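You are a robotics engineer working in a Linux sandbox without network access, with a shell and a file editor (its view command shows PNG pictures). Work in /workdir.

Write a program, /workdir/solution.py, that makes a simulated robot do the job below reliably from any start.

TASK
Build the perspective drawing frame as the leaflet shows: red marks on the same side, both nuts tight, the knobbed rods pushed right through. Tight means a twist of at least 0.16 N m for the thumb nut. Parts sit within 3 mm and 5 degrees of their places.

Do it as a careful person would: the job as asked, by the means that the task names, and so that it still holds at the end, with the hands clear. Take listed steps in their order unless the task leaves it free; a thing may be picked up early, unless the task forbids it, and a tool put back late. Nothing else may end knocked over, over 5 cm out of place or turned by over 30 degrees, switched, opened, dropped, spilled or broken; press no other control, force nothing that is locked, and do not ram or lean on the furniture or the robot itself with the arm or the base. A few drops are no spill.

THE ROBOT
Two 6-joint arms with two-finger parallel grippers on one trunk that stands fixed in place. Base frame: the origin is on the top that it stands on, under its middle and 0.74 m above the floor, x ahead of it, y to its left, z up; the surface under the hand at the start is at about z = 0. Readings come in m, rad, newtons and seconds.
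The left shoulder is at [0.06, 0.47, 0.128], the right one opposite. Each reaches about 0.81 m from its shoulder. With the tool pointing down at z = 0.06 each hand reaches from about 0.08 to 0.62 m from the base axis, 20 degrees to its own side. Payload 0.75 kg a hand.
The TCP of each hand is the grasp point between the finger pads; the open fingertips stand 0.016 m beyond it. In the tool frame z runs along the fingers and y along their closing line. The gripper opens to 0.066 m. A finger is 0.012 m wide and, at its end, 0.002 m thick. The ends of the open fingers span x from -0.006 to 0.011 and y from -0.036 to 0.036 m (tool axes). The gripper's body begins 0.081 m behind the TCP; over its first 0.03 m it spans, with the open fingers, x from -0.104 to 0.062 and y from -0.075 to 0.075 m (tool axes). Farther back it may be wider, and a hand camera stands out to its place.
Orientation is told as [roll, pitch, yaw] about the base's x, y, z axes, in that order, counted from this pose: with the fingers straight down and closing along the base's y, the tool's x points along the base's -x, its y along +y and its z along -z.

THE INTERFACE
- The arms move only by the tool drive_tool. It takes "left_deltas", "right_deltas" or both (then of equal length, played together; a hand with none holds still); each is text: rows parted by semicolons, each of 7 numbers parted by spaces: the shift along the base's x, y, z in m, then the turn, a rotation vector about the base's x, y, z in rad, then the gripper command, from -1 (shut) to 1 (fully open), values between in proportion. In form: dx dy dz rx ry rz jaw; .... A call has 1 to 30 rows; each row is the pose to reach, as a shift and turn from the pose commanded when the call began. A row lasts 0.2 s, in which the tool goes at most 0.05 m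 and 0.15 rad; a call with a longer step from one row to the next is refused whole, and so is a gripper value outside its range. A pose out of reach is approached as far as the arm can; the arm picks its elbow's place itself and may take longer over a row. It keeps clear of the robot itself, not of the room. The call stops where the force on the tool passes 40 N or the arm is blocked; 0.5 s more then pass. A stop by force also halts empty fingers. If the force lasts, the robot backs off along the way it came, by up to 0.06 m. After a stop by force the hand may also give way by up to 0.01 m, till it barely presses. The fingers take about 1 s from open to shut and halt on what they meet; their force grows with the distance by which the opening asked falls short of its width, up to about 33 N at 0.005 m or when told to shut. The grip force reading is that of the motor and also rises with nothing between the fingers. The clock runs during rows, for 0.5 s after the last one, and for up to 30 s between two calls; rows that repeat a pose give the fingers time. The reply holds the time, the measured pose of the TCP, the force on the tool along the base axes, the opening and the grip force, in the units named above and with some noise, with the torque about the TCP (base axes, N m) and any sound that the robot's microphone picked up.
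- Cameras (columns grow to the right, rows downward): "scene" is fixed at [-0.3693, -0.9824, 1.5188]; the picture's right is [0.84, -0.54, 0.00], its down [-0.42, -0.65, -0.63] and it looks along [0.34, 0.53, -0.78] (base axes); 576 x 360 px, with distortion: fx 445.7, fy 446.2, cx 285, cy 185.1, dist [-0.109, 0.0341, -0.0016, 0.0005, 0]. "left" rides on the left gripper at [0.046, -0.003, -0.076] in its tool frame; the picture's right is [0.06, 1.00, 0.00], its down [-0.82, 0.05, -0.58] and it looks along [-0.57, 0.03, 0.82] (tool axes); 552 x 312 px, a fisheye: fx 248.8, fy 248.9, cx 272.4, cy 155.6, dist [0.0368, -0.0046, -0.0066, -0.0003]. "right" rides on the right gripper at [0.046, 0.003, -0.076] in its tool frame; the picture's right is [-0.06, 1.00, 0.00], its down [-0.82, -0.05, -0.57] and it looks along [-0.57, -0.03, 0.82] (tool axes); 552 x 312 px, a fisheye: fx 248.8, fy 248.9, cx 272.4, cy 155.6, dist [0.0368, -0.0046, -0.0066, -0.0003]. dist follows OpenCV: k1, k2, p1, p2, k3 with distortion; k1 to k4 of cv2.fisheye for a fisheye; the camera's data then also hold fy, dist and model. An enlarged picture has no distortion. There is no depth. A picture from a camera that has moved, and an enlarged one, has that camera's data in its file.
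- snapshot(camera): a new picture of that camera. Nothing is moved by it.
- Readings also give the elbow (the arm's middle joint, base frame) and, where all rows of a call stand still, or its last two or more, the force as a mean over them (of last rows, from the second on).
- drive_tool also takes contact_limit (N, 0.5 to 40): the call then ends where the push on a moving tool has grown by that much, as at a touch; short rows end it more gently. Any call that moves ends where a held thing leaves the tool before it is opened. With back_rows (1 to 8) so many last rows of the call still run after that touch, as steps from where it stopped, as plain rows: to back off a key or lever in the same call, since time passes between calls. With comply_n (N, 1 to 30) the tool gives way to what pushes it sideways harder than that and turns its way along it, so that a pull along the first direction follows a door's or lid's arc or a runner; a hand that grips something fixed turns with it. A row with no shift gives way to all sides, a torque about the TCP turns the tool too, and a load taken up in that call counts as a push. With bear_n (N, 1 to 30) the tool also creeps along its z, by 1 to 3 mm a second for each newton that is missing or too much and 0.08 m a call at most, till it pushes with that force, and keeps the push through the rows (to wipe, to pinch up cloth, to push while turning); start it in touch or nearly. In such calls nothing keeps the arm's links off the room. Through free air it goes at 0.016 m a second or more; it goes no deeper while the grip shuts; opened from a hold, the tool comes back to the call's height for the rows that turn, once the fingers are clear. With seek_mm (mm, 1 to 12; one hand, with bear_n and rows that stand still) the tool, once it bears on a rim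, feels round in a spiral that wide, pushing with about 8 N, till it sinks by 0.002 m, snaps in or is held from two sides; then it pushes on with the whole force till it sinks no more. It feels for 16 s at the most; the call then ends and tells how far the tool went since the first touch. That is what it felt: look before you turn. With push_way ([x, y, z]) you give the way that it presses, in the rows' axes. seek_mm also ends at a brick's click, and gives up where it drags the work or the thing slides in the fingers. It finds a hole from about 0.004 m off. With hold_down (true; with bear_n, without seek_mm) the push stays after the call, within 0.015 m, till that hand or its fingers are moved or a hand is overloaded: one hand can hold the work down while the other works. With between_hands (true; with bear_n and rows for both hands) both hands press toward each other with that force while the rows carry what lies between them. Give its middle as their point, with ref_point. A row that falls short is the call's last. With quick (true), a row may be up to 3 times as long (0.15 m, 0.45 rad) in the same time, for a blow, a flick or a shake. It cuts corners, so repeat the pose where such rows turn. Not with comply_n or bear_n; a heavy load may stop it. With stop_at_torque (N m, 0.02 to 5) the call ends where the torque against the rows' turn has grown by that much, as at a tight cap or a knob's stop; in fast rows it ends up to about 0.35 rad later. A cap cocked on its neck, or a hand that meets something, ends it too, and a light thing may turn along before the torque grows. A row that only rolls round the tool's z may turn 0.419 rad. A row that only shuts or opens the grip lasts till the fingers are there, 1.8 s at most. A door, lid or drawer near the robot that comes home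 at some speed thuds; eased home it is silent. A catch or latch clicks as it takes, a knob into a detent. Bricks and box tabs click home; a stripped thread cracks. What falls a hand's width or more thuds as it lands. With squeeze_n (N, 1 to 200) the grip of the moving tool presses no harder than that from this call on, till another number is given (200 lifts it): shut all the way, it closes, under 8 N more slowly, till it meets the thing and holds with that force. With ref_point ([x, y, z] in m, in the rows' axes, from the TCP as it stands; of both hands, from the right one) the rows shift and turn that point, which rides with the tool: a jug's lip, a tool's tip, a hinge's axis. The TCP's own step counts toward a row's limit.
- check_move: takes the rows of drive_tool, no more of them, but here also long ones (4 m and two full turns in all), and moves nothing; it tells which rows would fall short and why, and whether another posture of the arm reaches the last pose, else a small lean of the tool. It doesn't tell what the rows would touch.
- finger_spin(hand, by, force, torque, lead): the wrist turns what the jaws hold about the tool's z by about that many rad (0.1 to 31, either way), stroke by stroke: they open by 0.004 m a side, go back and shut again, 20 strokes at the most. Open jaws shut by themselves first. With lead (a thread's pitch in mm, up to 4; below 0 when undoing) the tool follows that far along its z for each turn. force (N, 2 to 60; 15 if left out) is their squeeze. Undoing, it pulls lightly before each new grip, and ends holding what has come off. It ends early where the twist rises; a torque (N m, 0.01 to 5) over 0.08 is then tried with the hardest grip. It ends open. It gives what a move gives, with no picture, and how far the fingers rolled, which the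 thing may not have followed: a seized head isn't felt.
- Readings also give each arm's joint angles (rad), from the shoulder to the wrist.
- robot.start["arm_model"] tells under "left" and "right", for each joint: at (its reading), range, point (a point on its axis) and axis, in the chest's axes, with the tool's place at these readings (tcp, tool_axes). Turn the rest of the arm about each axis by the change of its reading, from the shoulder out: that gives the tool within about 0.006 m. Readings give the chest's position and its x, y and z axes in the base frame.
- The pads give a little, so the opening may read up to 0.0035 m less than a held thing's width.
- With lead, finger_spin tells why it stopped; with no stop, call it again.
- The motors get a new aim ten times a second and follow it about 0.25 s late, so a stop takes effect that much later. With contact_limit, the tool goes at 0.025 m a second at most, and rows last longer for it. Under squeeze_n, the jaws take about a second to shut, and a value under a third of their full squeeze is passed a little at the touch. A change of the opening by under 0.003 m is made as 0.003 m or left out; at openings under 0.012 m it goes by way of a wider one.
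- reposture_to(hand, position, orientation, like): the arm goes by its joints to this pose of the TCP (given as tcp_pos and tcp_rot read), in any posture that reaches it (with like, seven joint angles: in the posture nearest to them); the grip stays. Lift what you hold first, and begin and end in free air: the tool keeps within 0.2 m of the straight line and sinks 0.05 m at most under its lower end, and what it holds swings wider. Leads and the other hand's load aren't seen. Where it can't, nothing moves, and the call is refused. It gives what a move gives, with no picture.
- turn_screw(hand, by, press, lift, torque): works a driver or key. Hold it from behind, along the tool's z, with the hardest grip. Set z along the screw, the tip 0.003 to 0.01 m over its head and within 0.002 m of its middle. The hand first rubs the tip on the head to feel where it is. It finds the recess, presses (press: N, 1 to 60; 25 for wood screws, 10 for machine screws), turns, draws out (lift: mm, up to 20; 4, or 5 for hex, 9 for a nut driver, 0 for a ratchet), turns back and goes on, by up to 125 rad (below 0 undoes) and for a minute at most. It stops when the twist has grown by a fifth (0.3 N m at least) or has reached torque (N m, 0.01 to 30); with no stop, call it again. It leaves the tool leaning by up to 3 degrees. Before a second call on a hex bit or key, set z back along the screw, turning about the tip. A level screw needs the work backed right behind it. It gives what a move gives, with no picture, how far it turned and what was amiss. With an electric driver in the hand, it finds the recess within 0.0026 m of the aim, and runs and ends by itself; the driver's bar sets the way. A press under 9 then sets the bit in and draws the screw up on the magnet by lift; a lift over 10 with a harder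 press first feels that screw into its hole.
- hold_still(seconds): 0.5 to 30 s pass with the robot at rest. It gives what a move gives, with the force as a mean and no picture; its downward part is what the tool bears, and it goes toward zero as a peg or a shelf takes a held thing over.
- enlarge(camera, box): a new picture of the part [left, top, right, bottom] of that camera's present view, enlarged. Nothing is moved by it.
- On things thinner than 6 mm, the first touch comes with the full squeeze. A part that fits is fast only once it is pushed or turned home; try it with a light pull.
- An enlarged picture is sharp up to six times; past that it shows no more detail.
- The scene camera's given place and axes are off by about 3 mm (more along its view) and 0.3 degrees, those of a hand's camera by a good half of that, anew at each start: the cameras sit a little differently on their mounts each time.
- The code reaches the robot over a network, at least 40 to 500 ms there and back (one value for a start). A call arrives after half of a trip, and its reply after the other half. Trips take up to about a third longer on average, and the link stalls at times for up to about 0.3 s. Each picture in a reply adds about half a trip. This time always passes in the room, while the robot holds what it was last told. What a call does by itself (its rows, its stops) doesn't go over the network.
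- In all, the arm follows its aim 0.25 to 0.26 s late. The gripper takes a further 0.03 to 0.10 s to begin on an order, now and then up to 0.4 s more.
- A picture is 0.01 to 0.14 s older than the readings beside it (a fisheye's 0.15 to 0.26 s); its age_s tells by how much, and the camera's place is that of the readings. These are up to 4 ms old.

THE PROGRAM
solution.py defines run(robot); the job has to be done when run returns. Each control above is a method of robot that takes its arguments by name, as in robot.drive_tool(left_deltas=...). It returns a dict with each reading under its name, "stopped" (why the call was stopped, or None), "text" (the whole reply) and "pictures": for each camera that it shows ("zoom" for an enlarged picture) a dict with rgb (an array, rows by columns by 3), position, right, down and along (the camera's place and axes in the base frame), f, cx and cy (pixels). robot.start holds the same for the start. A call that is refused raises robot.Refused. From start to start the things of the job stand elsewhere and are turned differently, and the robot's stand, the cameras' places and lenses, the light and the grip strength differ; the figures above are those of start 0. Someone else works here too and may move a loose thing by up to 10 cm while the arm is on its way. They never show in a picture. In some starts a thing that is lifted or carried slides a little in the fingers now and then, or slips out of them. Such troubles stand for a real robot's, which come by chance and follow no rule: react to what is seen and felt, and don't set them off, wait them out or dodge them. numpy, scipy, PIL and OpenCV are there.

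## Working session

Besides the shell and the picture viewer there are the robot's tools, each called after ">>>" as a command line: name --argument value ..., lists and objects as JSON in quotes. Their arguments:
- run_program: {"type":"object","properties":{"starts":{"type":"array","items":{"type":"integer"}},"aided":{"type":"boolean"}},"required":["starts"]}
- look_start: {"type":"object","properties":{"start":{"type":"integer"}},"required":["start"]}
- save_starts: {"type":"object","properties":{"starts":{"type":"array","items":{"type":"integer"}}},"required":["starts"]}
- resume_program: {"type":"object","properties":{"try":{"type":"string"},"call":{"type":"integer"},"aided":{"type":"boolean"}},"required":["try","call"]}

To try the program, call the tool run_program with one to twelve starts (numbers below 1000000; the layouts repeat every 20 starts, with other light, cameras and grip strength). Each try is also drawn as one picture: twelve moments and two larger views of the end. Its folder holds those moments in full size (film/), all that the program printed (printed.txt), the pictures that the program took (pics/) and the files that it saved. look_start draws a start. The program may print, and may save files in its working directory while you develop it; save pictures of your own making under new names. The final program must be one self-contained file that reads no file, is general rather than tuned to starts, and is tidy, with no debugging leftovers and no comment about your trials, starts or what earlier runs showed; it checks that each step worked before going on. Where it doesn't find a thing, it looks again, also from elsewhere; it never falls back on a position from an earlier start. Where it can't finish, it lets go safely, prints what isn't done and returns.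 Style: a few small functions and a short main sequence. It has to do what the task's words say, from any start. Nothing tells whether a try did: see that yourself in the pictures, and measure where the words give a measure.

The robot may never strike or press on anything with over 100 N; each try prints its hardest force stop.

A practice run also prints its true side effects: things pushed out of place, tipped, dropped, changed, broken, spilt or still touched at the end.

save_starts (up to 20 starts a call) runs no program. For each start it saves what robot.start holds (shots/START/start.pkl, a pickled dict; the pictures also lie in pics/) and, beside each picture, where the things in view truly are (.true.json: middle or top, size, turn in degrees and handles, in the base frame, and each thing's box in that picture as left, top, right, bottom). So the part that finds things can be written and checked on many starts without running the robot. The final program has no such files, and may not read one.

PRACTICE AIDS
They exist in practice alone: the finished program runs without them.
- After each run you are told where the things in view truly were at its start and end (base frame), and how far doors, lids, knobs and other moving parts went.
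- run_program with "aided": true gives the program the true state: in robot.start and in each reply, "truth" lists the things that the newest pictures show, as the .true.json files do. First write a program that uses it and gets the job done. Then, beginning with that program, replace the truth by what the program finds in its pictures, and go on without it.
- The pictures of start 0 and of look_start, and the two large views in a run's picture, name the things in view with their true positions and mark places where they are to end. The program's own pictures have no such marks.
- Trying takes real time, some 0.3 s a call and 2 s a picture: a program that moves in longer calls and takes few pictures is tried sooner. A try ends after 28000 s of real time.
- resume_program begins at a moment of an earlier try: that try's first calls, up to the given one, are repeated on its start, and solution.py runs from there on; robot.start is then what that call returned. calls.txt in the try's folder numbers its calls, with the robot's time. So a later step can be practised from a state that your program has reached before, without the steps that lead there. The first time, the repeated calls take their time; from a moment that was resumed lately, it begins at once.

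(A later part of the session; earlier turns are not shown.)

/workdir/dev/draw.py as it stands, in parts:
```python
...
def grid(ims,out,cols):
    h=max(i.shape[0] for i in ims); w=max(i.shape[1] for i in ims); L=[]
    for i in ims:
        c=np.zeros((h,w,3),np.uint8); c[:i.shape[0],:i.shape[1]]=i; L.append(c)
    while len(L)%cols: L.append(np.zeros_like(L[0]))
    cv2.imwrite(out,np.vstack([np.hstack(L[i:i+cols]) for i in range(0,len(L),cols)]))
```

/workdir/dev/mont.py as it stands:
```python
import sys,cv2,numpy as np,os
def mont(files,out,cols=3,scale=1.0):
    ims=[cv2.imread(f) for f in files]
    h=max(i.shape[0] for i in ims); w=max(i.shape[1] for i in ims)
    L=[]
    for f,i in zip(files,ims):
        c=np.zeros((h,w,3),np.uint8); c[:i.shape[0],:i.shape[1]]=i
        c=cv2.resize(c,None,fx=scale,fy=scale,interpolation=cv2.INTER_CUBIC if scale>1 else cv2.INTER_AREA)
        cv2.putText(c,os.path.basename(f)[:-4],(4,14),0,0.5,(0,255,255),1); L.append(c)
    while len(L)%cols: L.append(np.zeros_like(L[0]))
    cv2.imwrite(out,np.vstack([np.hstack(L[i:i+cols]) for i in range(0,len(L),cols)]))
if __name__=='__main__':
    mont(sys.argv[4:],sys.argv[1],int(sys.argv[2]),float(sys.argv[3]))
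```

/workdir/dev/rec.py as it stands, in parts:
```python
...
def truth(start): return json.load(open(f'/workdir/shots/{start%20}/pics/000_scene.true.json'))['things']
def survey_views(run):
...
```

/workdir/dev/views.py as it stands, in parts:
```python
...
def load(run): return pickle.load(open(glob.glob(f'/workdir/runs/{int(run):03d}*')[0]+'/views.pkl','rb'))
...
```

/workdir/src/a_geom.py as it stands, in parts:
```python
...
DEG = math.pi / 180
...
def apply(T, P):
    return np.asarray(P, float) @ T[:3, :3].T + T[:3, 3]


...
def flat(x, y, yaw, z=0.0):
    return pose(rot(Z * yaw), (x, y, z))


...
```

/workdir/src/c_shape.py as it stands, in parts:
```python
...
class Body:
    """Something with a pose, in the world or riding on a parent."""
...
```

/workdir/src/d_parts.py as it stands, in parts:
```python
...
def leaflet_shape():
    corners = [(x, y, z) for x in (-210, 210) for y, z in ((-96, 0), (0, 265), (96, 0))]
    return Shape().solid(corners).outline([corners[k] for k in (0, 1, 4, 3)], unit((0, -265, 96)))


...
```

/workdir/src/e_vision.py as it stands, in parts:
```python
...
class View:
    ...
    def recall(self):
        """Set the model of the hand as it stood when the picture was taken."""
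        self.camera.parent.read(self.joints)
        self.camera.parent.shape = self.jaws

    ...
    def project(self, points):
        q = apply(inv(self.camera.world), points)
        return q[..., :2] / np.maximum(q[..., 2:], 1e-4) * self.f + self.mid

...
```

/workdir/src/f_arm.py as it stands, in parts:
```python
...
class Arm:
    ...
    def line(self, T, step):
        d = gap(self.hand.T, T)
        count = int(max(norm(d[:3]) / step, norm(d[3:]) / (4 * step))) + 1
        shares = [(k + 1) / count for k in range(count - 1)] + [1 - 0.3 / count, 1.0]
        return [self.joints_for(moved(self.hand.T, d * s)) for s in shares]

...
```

```bash
cd /workdir && cat src/j_board.py src/k_build.py src/m_main.py; cat dev/trace.py dev/log.py dev/mk.sh
```

```text
# ---------------------------------------------------------------- pulling the board within reach

WORK_POSE, WORK_LEEWAY = np.array([0.22, 0.025, -90 * DEG]), np.array([0.025, 0.035, 13 * DEG])
SILL_GRIPS = [(at(x * s, 70, z) @ turn(Z * math.pi * (s > 0)) @ turn(-Y * tilt * DEG) @ pose(DOWN), extra)
              for s in (-1, 1) for x, z, tilt, extra in ((102, 44, 0, 0), (111, 43, 30, 0.3))]
BOARD_FRICTION, FRICTION_RADIUS, STROKE_STEP, SILL_HOVER = 13.0, 0.125, 0.012, 0.07
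FRAME = Shape().block((-110, 50, 37), (110, 86, 190))
Stroke = collections.namedtuple("Stroke", "side grip heading track")
MAP_CELL, MAP_CORNER = 0.003, np.array([-0.3, -0.75])


def slide(states, grip, heading):
    """Where the board (x, y, yaw) goes when it is pulled one step at this grip, at this heading in its own axes."""
    rate = (grip[0, 3] * np.sin(heading) - grip[1, 3] * np.cos(heading)) / FRICTION_RADIUS ** 2
    way = states[..., 2] + heading + rate * STROKE_STEP / 2
    return states + STROKE_STEP * np.stack([np.cos(way), np.sin(way), rate + 0 * way], -1)


def distance_map(bodies, above):
    """Distances on the table to the parts of the bodies that stand higher than above."""
    free = np.ones((500, 400), np.uint8)
    for corners in merged(bodies).corners:
        if corners[:, 2].max() > above:
            cv2.fillConvexPoly(free, cv2.convexHull(np.round((corners[:, :2] - MAP_CORNER) / MAP_CELL).astype(np.int32)), 0)
    return cv2.distanceTransform(free, cv2.DIST_L2, 5) * MAP_CELL


def placed(states, points):
    c, s = np.cos(states[..., 2:]), np.sin(states[..., 2:])
    return states[..., :1] + c * points[:, 0] - s * points[:, 1], states[..., 1:2] + s * points[:, 0] + c * points[:, 1]


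def map_clearance(distances, states, lo, hi):
    """How far a rectangle that rides with the board is from things."""
    corners = np.array([lo, (hi[0], lo[1]), hi, (lo[0], hi[1])])
    x, y = placed(states, np.vstack([np.linspace(a, b, 12, endpoint=False) for a, b in zip(corners, np.roll(corners, 1, 0))]))
    return distances[np.clip((y - MAP_CORNER[1]) / MAP_CELL, 0, 499).astype(int), np.clip((x - MAP_CORNER[0]) / MAP_CELL, 0, 399).astype(int)].min(-1)


def misfit(states, stock):
    """A cost for working with the board here: off the work pose, or with the frame close to parts still to be fetched."""
    off = states - WORK_POSE
    off[..., 2] = wrap(off[..., 2])
    x, y = placed(states, np.array([(-0.091, 0.065)]))
    near = np.hypot(x - stock[:, 0], y - stock[:, 1]).min(-1)
    return ((off / WORK_LEEWAY) ** 2).sum(-1) + (np.maximum(0.115 - near, 0) / 0.012) ** 2


def board_poses(states):
    T = np.zeros((*states.shape[:-1], 4, 4)) + np.eye(4)
    T[..., 0, 0] = T[..., 1, 1] = np.cos(states[..., 2])
    T[..., 1, 0], T[..., 0, 1], T[..., :2, 3] = np.sin(states[..., 2]), -np.sin(states[..., 2]), states[..., :2]
    return T


def strokes_from(states, low, tall, room, stock):
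    """Every stroke that starts at one of the states and hits nothing: (misfit at its end, index of the state, stroke)."""
    headings, found = np.arange(16) * math.pi / 8, []
    for grip, extra in SILL_GRIPS:
        track = np.array(list(itertools.accumulate(range(10), lambda now, _: slide(now, grip, headings), initial=np.repeat(states[:, None], 16, 1))))
        body = apply(grip, np.vstack(hand_shape(66).corners[:3]))[:, :2]
        free = (map_clearance(low, track, (-0.12, -0.1), (0.12, 0.1)) >= room) & (map_clearance(tall, track, body.min(0), body.max(0)) > 0.008)
        for side in SIDE:
            q = joint_angles(side, board_poses(track) @ grip)
            good = np.logical_and.accumulate(free & within_limits(q, 0.15) & (np.abs(q - q[0]).max(-1) < 2))
            good &= within_limits(joint_angles(side, shift(Z * SILL_HOVER) @ board_poses(track) @ grip), 0.1)
            good &= good[0] & (np.arange(len(track)) > 1)[:, None, None]
            found += [(value + extra, b, Stroke(side, grip, headings[h], track[:n + 1, b, h]))
                      for value, (n, b, h) in zip(misfit(track[good], stock), np.argwhere(good))]
    return found


def plan_strokes(board, bodies):
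    """The cost and the strokes of a good way to pull the board to the work pose, past the bodies."""
    low, tall = distance_map(bodies, 0), distance_map(bodies, 0.1)
    stock = np.array([body.world[:3, 3] for body in bodies if body.parent])
    first = np.array([*board.T[:2, 3], yaw_of(board.T)])
    room = min(0.016, map_clearance(low, first, (-0.12, -0.1), (0.12, 0.1)))
    best, beam, met = (misfit(first, stock) - 0.5, []), {0: (first, [])}, set()
    for count in range(1, 20):
        if best[0] < 0.5 * count or not beam:
            break
        before, beam = list(beam.values()), {}
        for value, b, stroke in sorted(strokes_from(np.array([state for state, _ in before]), low, tall, room, stock), key=lambda f: f[0]):
            cell = tuple(np.round(stroke.track[-1] / (0.012, 0.012, 0.08)))
            if cell not in met and len(beam) < 250:
                met.add(cell)
                beam[cell] = (stroke.track[-1], before[b][1] + [stroke])
                best = min(best, (value + 0.5 * count, beam[cell][1]), key=lambda plan: plan[0])
    return best


def pull(world, board, stroke):
    """Grip the sill and make one stroke."""
    arm = world.arms[list(SIDE).index(stroke.side)]
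    world.park(world.other(arm))
    arm.jaw = OPEN
    world.travel(arm, shift(Z * SILL_HOVER) @ board.T @ stroke.grip)
    for height in (0.03, 0.018):
        world.confirm(arm, board, (board.T @ stroke.grip)[:3, 3], 0.6)
        arm.settle(shift(Z * height) @ board.T @ stroke.grip, tries=4 if height < 0.02 else 1)
    arm.glide(board.T @ stroke.grip)
    if arm.hand.T[2, 3] < stroke.grip[2, 3] + 0.005:
        arm.grip(0)
        grip, state, joints, pushes = inv(board.T) @ arm.hand.T, np.array([*board.T[:2, 3], yaw_of(board.T)]), [], []
        for _ in stroke.track[1:]:
            state = slide(state, grip, stroke.heading)
            joints += [arm.joints_for(flat(*state) @ grip)] * 2
            pushes += [np.r_[rot(Z * (state[2] + stroke.heading)) @ X * BOARD_FRICTION + 3 * Z, 0, 0, 0]] * 2
        arm.follow(joints, pushes)
        arm.relax()
        board.T = flat(*(arm.hand.T @ inv(grip))[:2, 3], yaw_of(arm.hand.T @ inv(grip)))
        world.belief.loosen(board, ON_TOP)
        arm.grip(OPEN)
    arm.glide(shift(Z * SILL_HOVER) @ arm.hand.T, 0.015)
    world.confirm(arm, board, board.T[:3, 3], 0.8)


def bring_board(world):
    """Pull the board to where both hands reach all of it, and set aside small parts that are in the way."""
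    board = world.named("board")[0]
    loose = [thing for thing in world.things if thing.kind.holds and thing.parent is None]
    for _ in range(30):
        cost, strokes = plan_strokes(board, world.obstacles(board))
        if cost > 3:
            easy, free_strokes = plan_strokes(board, [body for body in world.obstacles(board) if body not in loose])
            swept = [Body("board", board.shape, flat(*state)) for stroke in free_strokes for state in stroke.track[::-2][::-1]]
            if easy < cost - 3 and any(set_aside(world, part, swept + [Body("frame", FRAME, parent=swept[-1])]) for part in loose):
                continue
        if not strokes:
            break
        pull(world, board, strokes[0])
    for part in loose:
        set_aside(world, part, [Body("frame", FRAME, parent=board)])


# ---------------------------------------------------------------- handling the parts

Seat = collections.namedtuple("Seat", "parent pose stops")
IN_HAND = spread((1.5, 0.5, 1.5), (1, 2.5, 1))
SEATED = {"rod": spread(0.3, (1, 1, 0)), "knobbed rod": spread((0.3, 0.3, 1), (0.1, 0.1, 0))}


def fetch(world, part, carry):
    """Grip the part."""
    arm, hold = carry.arm, carry.hold
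    world.park(world.other(arm))
    arm.jaw = min(hold.width + GAPE, OPEN)
    world.travel(arm, part.world @ hold.pose @ shift(-Z * BACK))
    world.confirm(arm, part, (part.world @ hold.pose)[:3, 3], 0.55)
    arm.glide(part.world @ hold.pose @ shift(-Z * 0.04))
    world.confirm(arm, part, (part.world @ hold.pose)[:3, 3], 0.35)
    arm.settle(part.world @ hold.pose @ shift(-Z * 0.025), tries=2)
    arm.settle(part.world @ hold.pose, tries=2)
    off = gap(np.eye(4), inv(arm.hand.T) @ part.world @ hold.pose)
    arm.grip(0)
    if not max(hold.width - 0.005, 0.0008) < arm.opening < hold.width + 0.003:
        arm.grip(hold.width + GAPE)
        arm.glide(arm.hand.T @ shift(-Z * BACK))
        raise Trouble(f"the fingers missed the {part.name}")
    part.T, part.parent, arm.held = twist(off * (1, 0, 1, 0, 1, 0)) @ inv(hold.pose), arm.hand, part
    world.belief.reset(part, in_axes(part.T, IN_HAND))


def pick_up(world, part, carry):
    fetch(world, part, carry)
    carry.arm.glide(shift(Z * LIFT) @ carry.arm.hand.T)


def let_go(world, arm, parent, T, doubt):
    """Open the fingers on a part that now stands at T on the parent, and draw the hand back."""
    part = arm.held
    arm.relax()
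    arm.grip(arm.opening + GAPE)
    part.T, part.parent, arm.held = T, parent, None
    world.belief.reset(part, doubt)
    arm.glide(arm.hand.T @ shift(-Z * BACK))


def put_down(world, arm, goal):
    """Stand the held part on a flat top."""
    part = arm.held
    world.travel(arm, shift(Z * LIFT) @ goal @ inv(part.T))
    world.look(arm, goal[:3, 3], 0.6, [part] + world.named("board"))
    arm.settle(shift(Z * 0.008) @ goal @ inv(part.T), tries=2)
    arm.glide(shift(-Z * 0.001) @ goal @ inv(part.T), 0.003, push=np.r_[-2 * Z, 0, 0, 0])
    spot = shift((part.world[:3, 3] - goal[:3, 3]) * (1, 1, 0)) @ goal
    let_go(world, arm, None, spot, in_axes(pose(spot[:3, :3]), spread((2, 2, 0), (0, 0, 2))))


def carry_to(world, part, carry, goals):
    """Take the part to one of the goal poses on a flat top."""
    pick_up(world, part, carry)
    put_down(world, carry.arm, goals[carry.goal])


def set_aside(world, part, planned):
    """Move a loose part to where planned bodies neither touch it nor wall it in; tells whether it was moved."""
    def safe(T):
        return merged(planned).apart(part.shape, T, 0.02) > 0.016 and plan_carry(world, part, T, [T], planned=planned).cost < 5

    if safe(part.world):
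        return False
    for spots in itertools.islice(free_spots(world, part, part.middle, planned), 80):
        spots = [spot @ twin for spot in spots if safe(spot) for twin in part.kind.twins[:1 if spot[2, 2] < 0.9 else None]]
        carry = spots and plan_carry(world, part, part.world, spots)
        if carry and carry.cost < 6:
            carry_to(world, part, carry, spots)
            return True
    return False


class Fitting:
    """A held part on its way into its seat, along its own z."""

    def __init__(self, world, arm, seat, twin):
        self.world, self.arm, self.part, self.seat, self.twin = world, arm, arm.held, seat, twin
        self.tip = Z * self.part.shape.skin[:, 2].min()

    @property
    def goal(self):
        return self.seat.parent.world @ self.seat.pose @ self.twin

    @property
    def off(self):
        return gap(np.eye(4), inv(self.goal) @ self.part.world)

    def hand_at(self, short, aside=(0, 0)):
        return self.goal @ shift((*aside, short)) @ inv(self.part.T)

    def push(self, force):
        return np.r_[-force * self.goal[:3, 2], 0, 0, 0]

    def look(self, half_angle, loose=0.0):
        self.world.belief.loosen(self.part, in_axes(self.part.T, IN_HAND) * loose)
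        mouth = apply(self.goal, self.tip + Z * self.seat.stops[0])
        point = self.arm.camera.world[:3, 3] + sum(unit(p - self.arm.camera.world[:3, 3]) for p in (mouth, self.arm.hand.T[:3, 3]))
        found = self.world.look(self.arm, point if half_angle > 0.4 else mouth, half_angle, self.seat.parent.chain()[::-1] + [self.part])
        return found[-1] and any(found[:-1])

    def aim(self):
        """Bring the part's tip just over the mouth of its seat."""
        depth = self.seat.stops[0]
        if not self.look(0.6, 1.0):
            raise Trouble(f"the {self.part.name} or its seat cannot be seen")
        self.arm.glide(self.hand_at(depth + 0.012))
        self.look(0.3)
        self.arm.settle(self.hand_at(depth + 0.003), apply(self.part.T, self.tip))

    def feel(self, force, radius):
        """Circle with a light push, so that the tip finds its way in."""
        short, turns = self.off[2], np.linspace(0, 1, 24)
        ring = radius * np.minimum(2 * turns, 1)[:, None] * np.column_stack([np.cos(6 * math.pi * turns), np.sin(6 * math.pi * turns)])
        self.arm.follow([self.arm.joints_for(self.hand_at(short, aside)) for aside in [*ring, (0, 0)]], self.push(force))

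    def advance(self, short):
        """Slide the part on till it is this far short of its seat; tells whether it got there."""
        for force, radius in ((3, 0.002), (4, 0.004), (0, 0)):
            self.arm.glide(self.hand_at(short), 0.005, push=self.push(2 if short else 5))
            if self.off[2] < short + 0.002:
                return True
            if force:
                self.feel(force, radius)
        return False

    def finish(self):
        """Slide the part the rest of the way and let go; tells whether it got home."""
        if not all(self.advance(short) for short in self.seat.stops[1:] if short < self.off[2] or short == 0):
            return False
        self.look(0.6, 1.0)
        if abs(self.off[2]) > 0.003:
            return False
        let_go(self.world, self.arm, self.seat.parent, self.seat.pose, SEATED.get(self.part.name, spread(0.4, 0.3)))
        return True


def seat_poses(part, seat):
    return [seat.parent.world @ seat.pose @ twin for twin in part.kind.twins]


def fit_in(world, arm, seat):
    """Put the held part into its seat."""
    part = arm.held
    held = Hold(inv(part.T), arm.opening + 0.002, 0)
    carry = plan_carry(world, part, None, seat_poses(part, seat), seat.stops[0], [arm], [held])
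    if carry.arm is None:
        raise Trouble(f"the {part.name} cannot be brought to its seat as it is held")
    fitting = Fitting(world, arm, seat, part.kind.twins[carry.goal])
    world.travel(arm, fitting.hand_at(seat.stops[0] + HOVER))
    for _ in range(3):
        fitting.aim()
        if screw_on(fitting) if part.name == "nut" else fitting.finish():
            return
        arm.glide(fitting.hand_at(seat.stops[0] + HOVER))
    raise Trouble(f"the {part.name} does not go into its seat")


def push_home(world, part, seat):
    """Take a new grip on a part that is on its way into its seat, and finish."""
    carry = plan_carry(world, part, part.world, seat_poses(part, seat)[:1], norm(part.T[:3, 3] - seat.pose[:3, 3]))
    if carry.arm is None:
        raise Trouble(f"the {part.name} cannot be gripped to push it home")
    fetch(world, part, carry)
    if not Fitting(world, carry.arm, seat, np.eye(4)).finish():
        raise Trouble(f"the {part.name} does not go home")


def screw_on(fitting):
    arm, part, seat, world = fitting.arm, fitting.part, fitting.seat, fitting.world
    arm.glide(fitting.hand_at(seat.stops[1]), 0.003, push=fitting.push(3))
    for _ in range(3):
        arm.update(world.robot.finger_spin(hand=arm.side, by=31, force=15, torque=0.25, lead=1.0))
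        note(arm.reply["stopped"], arm.reply["text"][:600].replace("\n", " | "), d6(fitting.off))
        if arm.reply["stopped"]:
            break
    arm.resume()
    let_go(world, arm, seat.parent, seat.pose, spread((0.4, 0.4, 3), (0.5, 0.5, 0)))
    world.look(arm, part.middle, 0.3, part.chain()[::-1])
    return True


def best_carry(world, parts, seat, ways):
    plans = [(plan_carry(world, part, part.world, seat_poses(part, seat), seat.stops[0], ways=ways), part) for part in parts]
    return min(plans, key=lambda plan: plan[0].cost)


def install(world, name, seat, halfway=None):
    """Build in one part of this name: in one go, with a new grip halfway in, or by way of a spot on the table."""
    parts = [part for part in world.named(name) if not part.built]
    ways = [hold for hold in KINDS[name].holds if name != "nut" or hold.pose[2, 2] < -0.999]
    for _ in range(3):
        for target in [seat, halfway][:1 + bool(halfway)]:
            carry, part = best_carry(world, parts, target, ways)
            if carry.arm:
                pick_up(world, part, carry)
                fit_in(world, carry.arm, target)
                if target is halfway:
                    push_home(world, part, seat)
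                part.built = True
                return part
        (_, carry, spots), part = min(((plan_relay(world, part, seat_poses(part, seat), seat.stops[0], ways), part) for part in parts), key=lambda c: c[0][0])
        if not carry:
            break
        carry_to(world, part, carry, spots)
    raise Trouble(f"no way is found to bring a {name} to its seat")


def stops(*millimetres):
    return np.array(millimetres) * MM


def build(world):
    board = world.named("board")[0]
    uprights = [install(world, "upright", Seat(board, at(x, 65, 37), stops(24, 15, 0))) for x in (91, -91)]
    for x in (40, 0, -40):
        install(world, "rod", Seat(board, at(x, 75, 13), stops(24, 14, 0)))
    install(world, "rail", Seat(board, at(0, 69, 157), stops(24, 16, 7, 0)))
    for upright in uprights:
        install(world, "nut", Seat(upright, at(0, 0, 136), stops(8, 6)))
    for z in (77, 117):
        install(world, "knobbed rod", Seat(board, at(-110, 65, 0) @ lying(z), stops(212, 200, 35, 20, 0)),
                halfway=Seat(board, at(-8, 65, 0) @ lying(z), stops(110, 98, 0)))
    post = install(world, "post", Seat(board, at(0, -75, 25), stops(14, 7, 0)))
    install(world, "peep sight", Seat(post, at(0, 0, 31), stops(16, 9, 0)))


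def run(robot):
    world = World(robot)
    try:
        world.find_all()
        bring_board(world)
        build(world)
    except Trouble as trouble:
        print("Not done:", trouble)
    for arm in world.arms:
        arm.grip(OPEN if arm.held else arm.jaw)
        arm.held = None
        arm.move(arm.hand.T @ shift(-Z * 0.03))
        world.park(arm)

# ---- development tracing
import traceback, os
TR=open('trace.txt','w'); ST=dict(n=0,L=None,view=None,drawn=[],t0=time.process_time())
def note(*a):
    print(f"[{len(ST['L'].log)-1} {ST['L'].last['time']:.0f}s]",*a,file=TR,flush=True)
def f1(v,k=1e3): return '('+' '.join(f'{x*k:.1f}' for x in v)+')'
def d6(d): return f1(d[:3])+f1(d[3:],1/DEG)
def overlay():
    v=ST['view']
    if v is None: return
    im=np.ascontiguousarray((255*(v.rgb[...,::-1]/255)**0.75).astype(np.uint8))
    for px,good in ST['drawn']:
        for p,g in zip(px,good): cv2.circle(im,(int(round(p[0])),int(round(p[1]))),0 if g else 1,(0,255,0) if g else (0,0,255),-1)
    cv2.putText(im,str(v.call),(4,18),0,0.6,(0,255,255),2); cv2.imwrite(f'o{v.call:04d}.jpg',im,[1,88]); ST['view']=None; ST['drawn']=[]
_pic=Arm.picture
def pic_(self,point,half):
    overlay(); v=_pic(self,point,half); v.call=len(ST['L'].log)-1; ST['view']=v; return v
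Arm.picture=pic_
_bfit=Belief.fit
def bfit_(self,view,body,others,least):
    before=inv(view.camera.world)@body.world; f=_bfit(self,view,body,others,least)
    c=body.shape.skin.mean(0); d=np.r_[view.camera.world[:3,:3]@(apply(f.result,c)-apply(before,c)),view.camera.world[:3,:3]@gap(before,f.result)[3:]]
    if f.seen>0 or view is ST['view']: note(f'   fit@{view.call} {body.name} {f.share:.2f}x{f.seen:.0f} moved {d6(d)}','' if f.share>=least else 'REJECTED')
    if view is ST['view']:
        b=Body('b',body.shape,view.camera.world@f.result); t=edge_points(view,b,[o for o in others if o is not body])
        if len(t):
            _,px,n,dk=image_edges(view,b,t); off,w=nearest_edges(edge_strength(view,px,n,dk,2),1.2); ST['drawn'].append((px,(w>0)&(np.abs(off)<1.3)))
    return f
Belief.fit=bfit_
_follow=Arm.follow
def follow_(self,joints,push=None,**o):
    r=_follow(self,joints,push,**o); T=arm_frames(self.side,joints[-1])[0]
    note(f'   {self.side[0]} n{len(joints)} to {f1(T[:3,3])} miss {d6(gap(T,self.hand.T))} F{f1(self.force,1)} op {self.opening*1e3:.1f}','' if push is None else 'push',r or ''); return r
Arm.follow=follow_
def traced(owner,name,show=lambda *a,**k:'',after=lambda r,*a,**k:None):
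    f=getattr(owner,name) if owner else globals()[name]
    def g(*a,**k):
        s=show(*a,**k)
        if s is not None: note(name,s)
        try: r=f(*a,**k)
        except Trouble as e: note('TROUBLE in',name,e); raise
        s=after(r,*a,**k)
        if s is not None: note(name,'->',s)
        return r
    setattr(owner,name,g) if owner else globals().__setitem__(name,g)
def where(t): return f'{t.name} {f1(t.middle)} yaw {yaw_of(t.world)/DEG:.1f} z {f1(t.world[:3,2],1)}'
def tilt_(h): return round(math.copysign(angle(h.pose[:3,2],-Z),-h.pose[2,0])/DEG)
traced(None,'fetch',lambda w,p,c:f'{where(p)} by {c.arm.side} tilt {tilt_(c.hold)} w {c.hold.width*1e3:.0f} cost {c.cost:.1f} cpu {time.process_time()-ST["t0"]:.0f}',lambda r,w,p,c:f'opening {c.arm.opening*1e3:.1f}')
traced(None,'put_down',lambda w,a,g:f1(g[:3,3]))
traced(None,'pull',lambda w,b,s:f'{s.side} {f1(s.track[0][:2])} {s.track[0][2]/DEG:.0f} to {f1(s.track[-1][:2])} {s.track[-1][2]/DEG:.0f} tilt {angle(s.grip[:3,2],-Z)/DEG:.0f}',lambda r,w,b,s:where(b))
traced(None,'install',lambda w,n,*a,**k:'===== '+n,lambda r,*a,**k:'done')
traced(World,'search',lambda *a,**k:None,lambda r,w,t,*a,**k:where(t) if r else f'{t.name} NOT FOUND')
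traced(Fitting,'aim',lambda f:None,lambda r,f:d6(f.off))
traced(Fitting,'advance',lambda f,s:None,lambda r,f,s:f'{s*1e3:.0f} {r} {d6(f.off)}')
traced(Fitting,'feel',lambda f,*a:f'{a} at {d6(f.off)}')
traced(Fitting,'look',lambda *a:None,lambda r,f,*a:f'{r} off {d6(f.off)}')
_run=run
def run(robot):
    L=ST['L']=Log(robot)
    try: _run(L)
    except Exception: traceback.print_exc(); traceback.print_exc(file=TR)
    finally: overlay(); L.save(); note('cpu',time.process_time()-ST['t0']); TR.close()

import pickle, time
class Log:
    def __init__(s,robot):
        s.robot=robot; s.log=[]; s.start=s.last=robot.start; s.Refused=robot.Refused; s.add('start',{},robot.start)
    def add(s,name,kw,r):
        d={k:v for k,v in r.items() if k!='pictures'}
        d['pictures']={c:{k:v for k,v in p.items() if k!='rgb'} for c,p in r.get('pictures',{}).items()}
        s.log.append((name,kw,d))
        if 'left_tcp_pos' in r: s.last=r
    def __getattr__(s,name):
        f=getattr(s.robot,name)
        def g(**kw):
            r=f(**kw); s.add(name,kw,r); return r
        return g
    def save(s): pickle.dump(s.log,open('log.pkl','wb'))
def text(rows): return "; ".join(" ".join(f"{v:.5f}" for v in r) for r in rows)
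def tool(p,yaw=0,tilt=0): return pose(rot(Z*yaw)@rot(-Y*tilt)@DOWN,p)
np.set_printoptions(precision=1,suppress=True,linewidth=200)
#!/bin/bash
cd /workdir; cat src/[a-y]_*.py dev/log.py "$@" > solution.py; python3 -m py_compile solution.py
```

```bash
cd /workdir && ls runs/013_start5 runs/013_start5/pics | head -80; grep -n -i leaflet -A12 shots/5/pics/000_scene.true.json | head -60; python3 dev/mont.py v/a.png 2 1 runs/013_start5/o0009.jpg runs/013_start5/o0021.jpg runs/013_start10/o0009.jpg runs/013_start10/o0021.jpg
```

```text
runs/013_start5:
calls.txt
film
film.png
log.pkl
o0006.jpg
o0008.jpg
o0009.jpg
o0011.jpg
o0013.jpg
o0015.jpg
o0018.jpg
o0020.jpg
o0021.jpg
o0023.jpg
o0025.jpg
o0027.jpg
o0030.jpg
o0032.jpg
o0033.jpg
o0035.jpg
o0037.jpg
o0039.jpg
o0042.jpg
o0044.jpg
o0045.jpg
o0047.jpg
o0049.jpg
o0051.jpg
pics
printed.txt
solution.py
trace.txt

runs/013_start5/pics:
000_left.json
000_left.png
000_right.json
000_right.png
000_scene.json
000_scene.png
008_zoom.json
008_zoom.png
010_zoom.json
010_zoom.png
011_zoom.json
011_zoom.png
014_zoom.json
014_zoom.png
016_zoom.json
016_zoom.png
019_zoom.json
019_zoom.png
023_zoom.json
023_zoom.png
025_zoom.json
025_zoom.png
026_zoom.json
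026_zoom.png
029_zoom.json
029_zoom.png
031_zoom.json
031_zoom.png
034_zoom.json
034_zoom.png
039_zoom.json
039_zoom.png
041_zoom.json
041_zoom.png
042_zoom.json
042_zoom.png
045_zoom.json
045_zoom.png
047_zoom.json
047_zoom.png
050_zoom.json
050_zoom.png
054_zoom.json
054_zoom.png
056_zoom.json
1:{"time_s": 0.0, "things": [{"name": "weighted base board", "centre": [0.342, 0.003, 0.019], "size": [0.24, 0.2, 0.037], "yaw": -91.0, "tilt": 0, "foot_top_z": [0.0, 0.037], "box": [265, 162, 316, 219]}, {"name": "drilled upright", "centre": [0.354, 0.362, 0.09], "size": [0.022, 0.026, 0.168], "yaw": -98.0, "tilt": 0, "foot_top_z": [0.006, 0.175], "box": [252, 117, 260, 145]}, {"name": "drilled upright", "centre": [0.345, 0.297, 0.09], "size": [0.022, 0.026, 0.168], "yaw": -98.0, "tilt": 0, "foot_top_z": [0.006, 0.175], "box": [258, 125, 266, 153]}, {"name": "plain grid rod", "centre": [0.283, 0.375, 0.085], "size": [0.005, 0.005, 0.158], "yaw": -98.0, "tilt": 2, "foot_top_z": [0.006, 0.164], "box": [240, 123, 243, 147]}, {"name": "plain grid rod", "centre": [0.277, 0.33, 0.085], "size": [0.005, 0.005, 0.158], "yaw": -98.0, "tilt": 2, "foot_top_z": [0.006, 0.164], "box": [243, 129, 247, 153]}, {"name": "plain grid rod", "centre": [0.271, 0.286, 0.085], "size": [0.005, 0.005, 0.158], "yaw": -98.0, "tilt": 2, "foot_top_z": [0.006, 0.164], "box": [247, 134, 251, 158]}, {"name": "sight post", "centre": [0.212, 0.254, 0.031], "size": [0.022, 0.016, 0.061], "yaw": 94.0, "tilt": 0, "foot_top_z": [0.0, 0.061], "box": [239, 160, 246, 173]}, {"name": "peep sight", "centre": [0.266, 0.238, 0.043], "size": [0.036, 0.005, 0.058], "yaw": -98.0, "tilt": 0, "foot_top_z": [0.014, 0.072], "box": [253, 155, 257, 166]}, {"name": "knobbed grid rod", "centre": [0.325, -0.323, 0.02], "size": [0.015, 0.015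, 0.23], "yaw": 171.0, "tilt": 90, "foot_top_z": [0.013, 0.028], "box": [333, 219, 369, 264]}, {"name": "knobbed grid rod", "centre": [0.374, -0.33, 0.02], "size": [0.015, 0.015, 0.23], "yaw": 171.0, "tilt": 90, "foot_top_z": [0.013, 0.028], "box": [344, 216, 381, 258]}, {"name": "head rail", "centre": [0.169, -0.274, 0.008], "size": [0.216, 0.034, 0.016], "yaw": -75.0, "tilt": 0, "foot_top_z": [0.0, 0.016], "box": [282, 235, 336, 270]}, {"name": "thumb nut", "centre": [0.372, -0.174, 0.009], "size": [0.024, 0.024, 0.017], "yaw": 70.0, "tilt": 0, "foot_top_z": [0.0, 0.017], "box": [331, 210, 337, 216]}, {"name": "thumb nut", "centre": [0.456, -0.153, 0.009], "size": [0.024, 0.024, 0.017], "yaw": 141.0, "tilt": 0, "foot_top_z": [0.0, 0.017], "box": [343, 198, 349, 204]}, {"name": "drilled stand", "centre": [0.31, 0.297, 0.015], "size": [0.2, 0.12, 0.03], "yaw": -98.0, "tilt": 0, "foot_top_z": [0.0, 0.03], "box": [235, 140, 278, 175]}, {"name": "notched rest", "centre": [0.35, -0.323, 0.012], "size": [0.17, 0.09, 0.023], "yaw": -98.0, "tilt": 0, "foot_top_z": [0.0, 0.023], "box": [332, 219, 377, 261]}, {"name": "leaflet", "centre": [0.656, 0.005, 0.133], "size": [0.42, 0.193, 0.265], "yaw": -90.0, "tilt": 0, "foot_top_z": [0.0, 0.265], "box": [326, 89, 410, 199]}]}[ WARN:0@0.015] global loadsave.cpp:275 findDecoder imread_('runs/013_start10/o0009.jpg'): can't open/read file: check file path/integrity
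[ WARN:0@0.015] global loadsave.cpp:275 findDecoder imread_('runs/013_start10/o0021.jpg'): can't open/read file: check file path/integrity
Traceback (most recent call last):
  File "/workdir/dev/mont.py", line 13, in <module>
    mont(sys.argv[4:],sys.argv[1],int(sys.argv[2]),float(sys.argv[3]))
    ~~~~^^^^^^^^^^^^^^^^^^^^^^^^^^^^^^^^^^^^^^^^^^^^^^^^^^^^^^^^^^^^^^
  File "/workdir/dev/mont.py", line 4, in mont
    h=max(i.shape[0] for i in ims); w=max(i.shape[1] for i in ims)
  File "/workdir/dev/mont.py", line 4, in <genexpr>
    h=max(i.shape[0] for i in ims); w=max(i.shape[1] for i in ims)
          ^^^^^^^
AttributeError: 'NoneType' object has no attribute 'shape'
```

```bash
cd /workdir && ls runs/013_start10/*.jpg | head -14 | xargs -n1 basename | tr '\n' ' '; python3 dev/mont.py v/a.png 2 0.8 runs/013_start5/o0009.jpg runs/013_start5/o0021.jpg; for s in $(seq 0 19); do python3 -c "
import json;t=json.load(open('shots/$s/pics/000_scene.true.json'))['things']
print($s,[(x['centre'],x['yaw']) for x in t if x['name']=='leaflet'])"; done
```

```text
o0005.jpg o0007.jpg o0008.jpg o0010.jpg o0012.jpg o0014.jpg o0017.jpg o0019.jpg o0020.jpg o0022.jpg o0024.jpg o0026.jpg o0029.jpg o0031.jpg 0 [([0.622, -0.15, 0.133], -95.0)]
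1 [([0.583, 0.017, 0.133], -90.0)]
2 [([0.643, -0.002, 0.133], -91.0)]
3 [([0.645, 0.146, 0.133], -91.0)]
4 [([0.586, 0.153, 0.133], -89.0)]
5 [([0.656, 0.005, 0.133], -90.0)]
6 [([0.64, -0.068, 0.133], -88.0)]
7 [([0.652, 0.062, 0.133], -89.0)]
8 [([0.651, -0.052, 0.133], -91.0)]
9 [([0.592, 0.096, 0.133], -87.0)]
10 [([0.615, 0.1, 0.133], -91.0)]
11 [([0.56, 0.119, 0.133], -91.0)]
12 [([0.631, -0.023, 0.133], -93.0)]
13 [([0.555, 0.032, 0.133], -83.0)]
14 [([0.618, 0.11, 0.133], -92.0)]
15 [([0.489, 0.044, 0.133], -90.0)]
16 [([0.58, 0.065, 0.133], -86.0)]
17 [([0.615, -0.082, 0.133], -83.0)]
18 [([0.652, 0.067, 0.133], -90.0)]
19 [([0.645, -0.018, 0.133], -91.0)]
```

View /workdir/v/a.png

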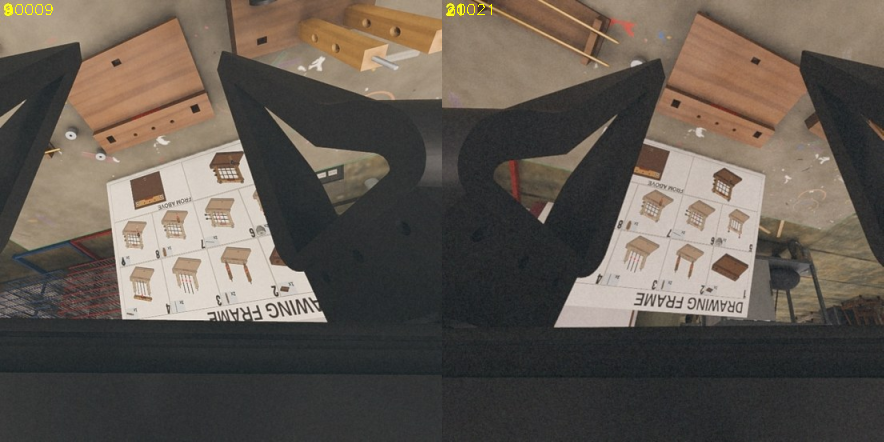

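View /workdir/shots/15/pics/000_scene.png

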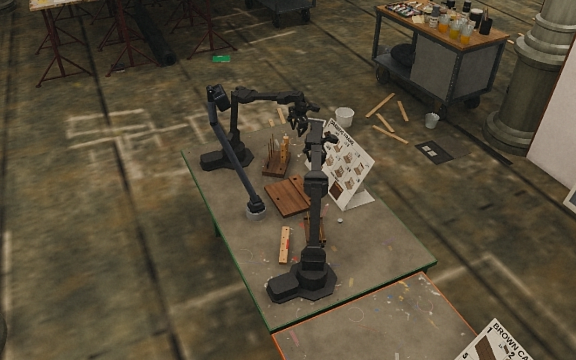

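```bash
cd /workdir && cat dev/rec.py dev/base.py dev/draw.py dev/tw.py dev/mock.py dev/p1.py
```

```text
from base import *
import json
class Replay:
    """Gives back the logged replies of a run, in order."""
    class Refused(Exception): pass
    class End(BaseException): pass
    def __init__(s,run):
        s.dir=glob.glob(f'/workdir/runs/{run}*')[0]; s.log=pickle.load(open(s.dir+'/log.pkl','rb')); s.k=0
        zooms=iter(sorted(glob.glob(s.dir+'/pics/*_zoom.png'),key=lambda f:int(os.path.basename(f).split('_')[0])))
        for n,kw,d in s.log:
            if n=='enlarge': d['pictures']['zoom']['file']=next(zooms,None)
        s.start=s.log[0][2]
        for c,p in s.start['pictures'].items(): p['rgb']=np.zeros((312,552,3),np.uint8)
    def get(s,k):
        d=s.log[k][2]
        if s.log[k][0]=='enlarge':
            p=dict(d['pictures']['zoom']); p['rgb']=cv2.imread(p['file'])[...,::-1].copy(); d={**d,'pictures':{'zoom':p}}
        return d
    def __getattr__(s,name):
        def call(**kw):
            s.k+=1
            if s.k>=len(s.log) or s.log[s.k][0]!=name: raise s.End(f'{s.k} {name}')
            return s.get(s.k)
        return call
def truth(start): return json.load(open(f'/workdir/shots/{start%20}/pics/000_scene.true.json'))['things']
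def survey_views(run):
    R=Replay(run); B=Belief(); arms={k:Arm(R,k,B) for k in SIDE}; views=[]
    for k,(n,kw,d) in enumerate(R.log[1:],1):
        if n=='enlarge':
            a=arms[kw['camera']]; p=R.get(k)['pictures']['zoom']; a.hand.read(joint_angles(a.side,camera_pose(p)@inv(a.mount))); v=View(p,a.camera); v.arm=a; views.append(v)
        elif 'left_opening' in d:
            for a in arms.values(): a.update(d)
    return B,arms,views
import sys,types,glob,time; sys.path.insert(0,'/workdir/dev')
from util import *; from draw import *
S=types.ModuleType('S'); exec(compile(''.join(open(f).read() for f in sorted(glob.glob('/workdir/src/[a-y]_*.py'))),'sol','exec'),S.__dict__)
globals().update({k:v for k,v in S.__dict__.items() if not k.startswith('__')})
np.set_printoptions(precision=2,suppress=True,linewidth=200)
U=np.r_[[MM]*3,[DEG]*3]
def dims(D,keys,items,free,reaches=(8,6,4,3,2,2),prior=0.1):
    """items: (view, body, make_shape(D), others, setup); free: {body: cov}"""
    bodies=list(free); first=[b.T for b in bodies]; n=len(keys); N=n+6*len(bodies)
    for reach in reaches:
        H=np.zeros((N,N)); g=np.zeros(N); shares=[]
        for v,body,mk,others,setup in items:
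            if setup: setup()
            sh=body.shape=mk(D); t=edge_points(v,body,others)
            if not len(t): continue
            pts,px,nrm,d=image_edges(v,body,t)
            off,w=nearest_edges(edge_strength(v,px,nrm,d,reach),0.7*reach); shares.append(((w>0)&(np.abs(off)<1.3)).mean()); w=w*t[:,9]/(1+(off/(0.6*reach))**2)**2
            eye=apply(inv(body.world),v.eye); L0=sh.edges(eye); a,b=L0[:,:3],L0[:,3:6]; u=b-a
            s=np.clip(((t[:,None,:3]-a)*u).sum(-1)/(u*u).sum(-1),0,1); dist=np.linalg.norm(a+s[...,None]*u-t[:,None,:3],axis=-1)+1e-3*(1-np.abs(t[:,3:6]@unit(u).T)); k=dist.argmin(1); s=s[np.arange(len(k)),k][:,None]
            J=np.zeros((len(k),N))
            for i,key in enumerate(keys):
                L1=mk({**D,key:D[key]+1e-2}).edges(eye)
                if len(L1)!=len(L0): continue
                J[:,i]=((v.project(apply(body.world,L1[k,:3]*(1-s)+L1[k,3:6]*s))-v.project(apply(body.world,L0[k,:3]*(1-s)+L0[k,3:6]*s)))*nrm).sum(1)/1e-2
            for i,f in enumerate(bodies):
                if f in body.chain()+v.camera.chain(): J[:,n+6*i:n+6*i+6]=(pixel_rates(v,body,pts,[f])*nrm[:,:,None]).sum(1)
            H+=J.T@(J*w[:,None]); g+=J.T@(w*off)
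        for i,(f,T) in enumerate(zip(bodies,first)):
            sl=slice(n+6*i,n+6*i+6); P=np.linalg.inv(free[f]); H[sl,sl]+=P; g[sl]-=P@gap(np.eye(4),inv(T)@f.T)
        H[:n,:n]+=np.eye(n)*prior; dl=np.linalg.solve(H,g)
        for key,x in zip(keys,dl): D[key]=D[key]+x
        for i,f in enumerate(bodies): f.T=f.T@twist(dl[n+6*i:n+6*i+6])
    print({k:(round(float(D[k]),2),round(float(s),2)) for k,s in zip(keys,np.sqrt(np.diag(np.linalg.inv(H))))},'share',np.percentile(shares,[0,10,50]))
import cv2,numpy as np
def draw(S,view,bodies,others=(),scale=1,col=(0,255,0)):
    im=np.ascontiguousarray(view.rgb[...,::-1].astype(np.uint8))
    if scale!=1: im=cv2.resize(im,None,fx=scale,fy=scale,interpolation=cv2.INTER_CUBIC if scale>1 else cv2.INTER_AREA)
    for b in bodies:
        t=S.edge_points(view,b,others)
        if not len(t): continue
        pts,px,n,d=S.image_edges(view,b,t)
        off,w=S.nearest_edges(S.edge_strength(view,px,n,d,2),1.2)
        for p,o,k in zip(px,off,w):
            q=(p+0.5)*scale-0.5
            c=col if k>0 and abs(o)<1.3 else (0,0,255)
            cv2.circle(im,(int(round(q[0])),int(round(q[1]))),1 if scale>1.2 else 0,c,-1)
    return im
def grid(ims,out,cols):
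    h=max(i.shape[0] for i in ims); w=max(i.shape[1] for i in ims); L=[]
    for i in ims:
        c=np.zeros((h,w,3),np.uint8); c[:i.shape[0],:i.shape[1]]=i; L.append(c)
    while len(L)%cols: L.append(np.zeros_like(L[0]))
    cv2.imwrite(out,np.vstack([np.hstack(L[i:i+cols]) for i in range(0,len(L),cols)]))
"""A world set up from the truth, with the kinematic mock."""
from mock import *
import json
def true_world(s):
    m=Mock(s); W=World(m); tr=m.start['truth']
    for t in tr:
        n=next((k for k in ('board','stand','rest','rail','leaflet','nut','post') if k in t['name']),None)
        if not n: continue
        T=flat(*t['centre'][:2],t['yaw']*DEG)
        if n=='post': T=T@at(0,0,14) if t['tilt']<45 else T@at(-16.5,0,0)@(lying(8,90) if t['foot_top_z'][1]<0.019 else lying(11))
        b=Thing(n,T); W.things.append(b); W.belief.reset(b,ON_TOP)
        for k,P in STOCK.get(n,[]): p=Thing(k,P,b); W.things.append(p); W.belief.reset(p,SLACK[k])
    for a in W.arms: a.move(overhead(a.side,*PARK))
    return W
"""Kinematic stand-in for the robot: checks reach and code only."""
from base import *
import pickle,json,copy
class Mock:
    class Refused(Exception): pass
    def __init__(s,start):
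        s.start=pickle.load(open(f'/workdir/shots/{start}/start.pkl','rb'))
        s.start['truth']=json.load(open(f'/workdir/shots/{start}/pics/000_scene.true.json'))['things']
        s.T={k:read_pose(s.start,k) for k in SIDE}; s.q={k:read_joints(s.start,k) for k in SIDE}; s.jaw={k:OPEN for k in SIDE}; s.time=0; s.calls=0; s.shots=0
        s.mount={k:inv(s.T[k])@camera_pose(s.start['pictures'][k]) for k in SIDE}
    def reply(s):
        r=dict(stopped=None,text='',pictures={},time=s.time); s.calls+=1
        for k in SIDE:
            r[k+'_tcp_pos']=s.T[k][:3,3]; r[k+'_tcp_rot']=Rotation.from_matrix(s.T[k][:3,:3]@DOWN).as_euler('xyz'); r[k+'_joint angles']=np.insert(s.q[k],2,0)
            r[k+'_opening']=s.jaw[k]; r[k+'_force']=[0,0,0]; r[k+'_torque']=[0,0,0]; r[k+'_grasp_force']=0
        return r
    def drive_tool(s,**kw):
        for k in SIDE:
            if k+'_deltas' in kw:
                rows=np.array([[float(x) for x in r.split()] for r in kw[k+'_deltas'].split(';')]); T0=s.T[k]
                for r in rows:
                    T=moved(T0,r[:6]); q=joint_angles(k,T)
                    if np.isnan(q).any() or (q<JOINT_LOW).any() or (q>JOINT_HIGH).any() or np.abs(q-s.q[k]).max()>0.5: print('MOCK bad row',k,T[:3,3]*1e3,q,s.q[k])
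                    if not np.isnan(q).any(): s.q[k]=q
                    s.T[k]=T
                s.jaw[k]=(rows[-1,6]+1)/2*OPEN
        s.time+=0.2*len(rows)+0.7
        return s.reply()
    def enlarge(s,camera,box):
        s.shots+=1
        C=s.T[camera]@s.mount[camera] if camera in SIDE else camera_pose(s.start['pictures']['scene'])
        return dict(pictures=dict(zoom=dict(rgb=np.zeros((64,64,3),np.uint8),f=50,cx=32,cy=32,position=C[:3,3],right=C[:3,0],down=C[:3,1],along=C[:3,2])))
    def __getattr__(s,n): return lambda **kw:s.reply()
if __name__=='__main__':
    import os; os.chdir('/tmp'); G={}; exec(compile(open('/workdir/solution.py').read(),'/workdir/solution.py','exec'),G); m=Mock(int(sys.argv[1])); G['run'](m); print(m.time,m.calls,m.shots)
from tw import *
import traceback
S.DEAD_BAND[:]=1e-9; S.STIFFNESS[:]=1e9
S.World.look=lambda self,arm,p,h,b:[True]*len(b)
S.note=S.d6=lambda *a:None
f0=S.fetch; out=[]
def tilt(h): return round(math.copysign(angle(h.pose[:3,2],-Z),-h.pose[2,0])/DEG)
def fetch(W,part,c):
    W.robot.width=c.hold.width-0.002; out.append(f'{part.name[:3]}:{c.arm.side[0]}{tilt(c.hold)}/{c.cost:.1f}'); f0(W,part,c)
S.fetch=fetch
p0=S.put_down
def put_down(W,arm,goal): out.append(f'>({goal[0,3]*1e3:.0f},{goal[1,3]*1e3:.0f},{goal[2,3]*1e3:.0f})'); p0(W,arm,goal)
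S.put_down=put_down
r0=Mock.reply
def reply(s):
    r=r0(s)
    for k in SIDE:
        if r[k+'_opening']<1e-4: r[k+'_opening']=getattr(s,'width') if 'width' in s.__dict__ else 0
    return r
Mock.reply=reply
for s in map(int,sys.argv[1:]):
    W=true_world(s); out.clear(); t0=time.time()
    try:
        S.bring_board(W); b=W.named('board')[0].T; out.append(f'B({b[0,3]*1e3:.0f},{b[1,3]*1e3:.0f},{yaw_of(b)/DEG:.0f}) {time.time()-t0:.0f}s'); S.build(W)
    except S.Trouble as e: out.append('TROUBLE '+str(e))
    except Exception: traceback.print_exc()
    print(s,' '.join(out),f'| {time.time()-t0:.0f}s sim {W.robot.time:.0f}',flush=True)
```

```bash
cd /workdir && cat > /tmp/lf.py <<'E'
import sys; sys.path.insert(0,'/workdir/dev')
from rec import *
B,arms,views=survey_views('013_start5')
t=[x for x in truth(5) if x['name']=='leaflet'][0]
b=Body('l',leaflet_shape(),flat(*t['centre'][:2],t['yaw']*DEG))
ims=[]
for k in (2,8,3):
    v=views[k]; v.recall(); im=np.ascontiguousarray(v.rgb[...,::-1].astype(np.uint8))
    for l in b.shape.lines:
        P=v.project(apply(b.world,l[:6].reshape(2,3))).astype(int); cv2.line(im,tuple(map(int,P[0])),tuple(map(int,P[1])),(0,255,0),1)
    ims.append(cv2.resize(im,(450,450)))
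im=cv2.imread('/workdir/runs/013_start5/pics/000_scene.png'); ims.append(cv2.resize(im[70:220,290:440],(450,450),interpolation=cv2.INTER_CUBIC))
grid(ims,'/workdir/v/a.png',4)
E
OMP_NUM_THREADS=1 python3 /tmp/lf.py
```

```text
(no output)
```

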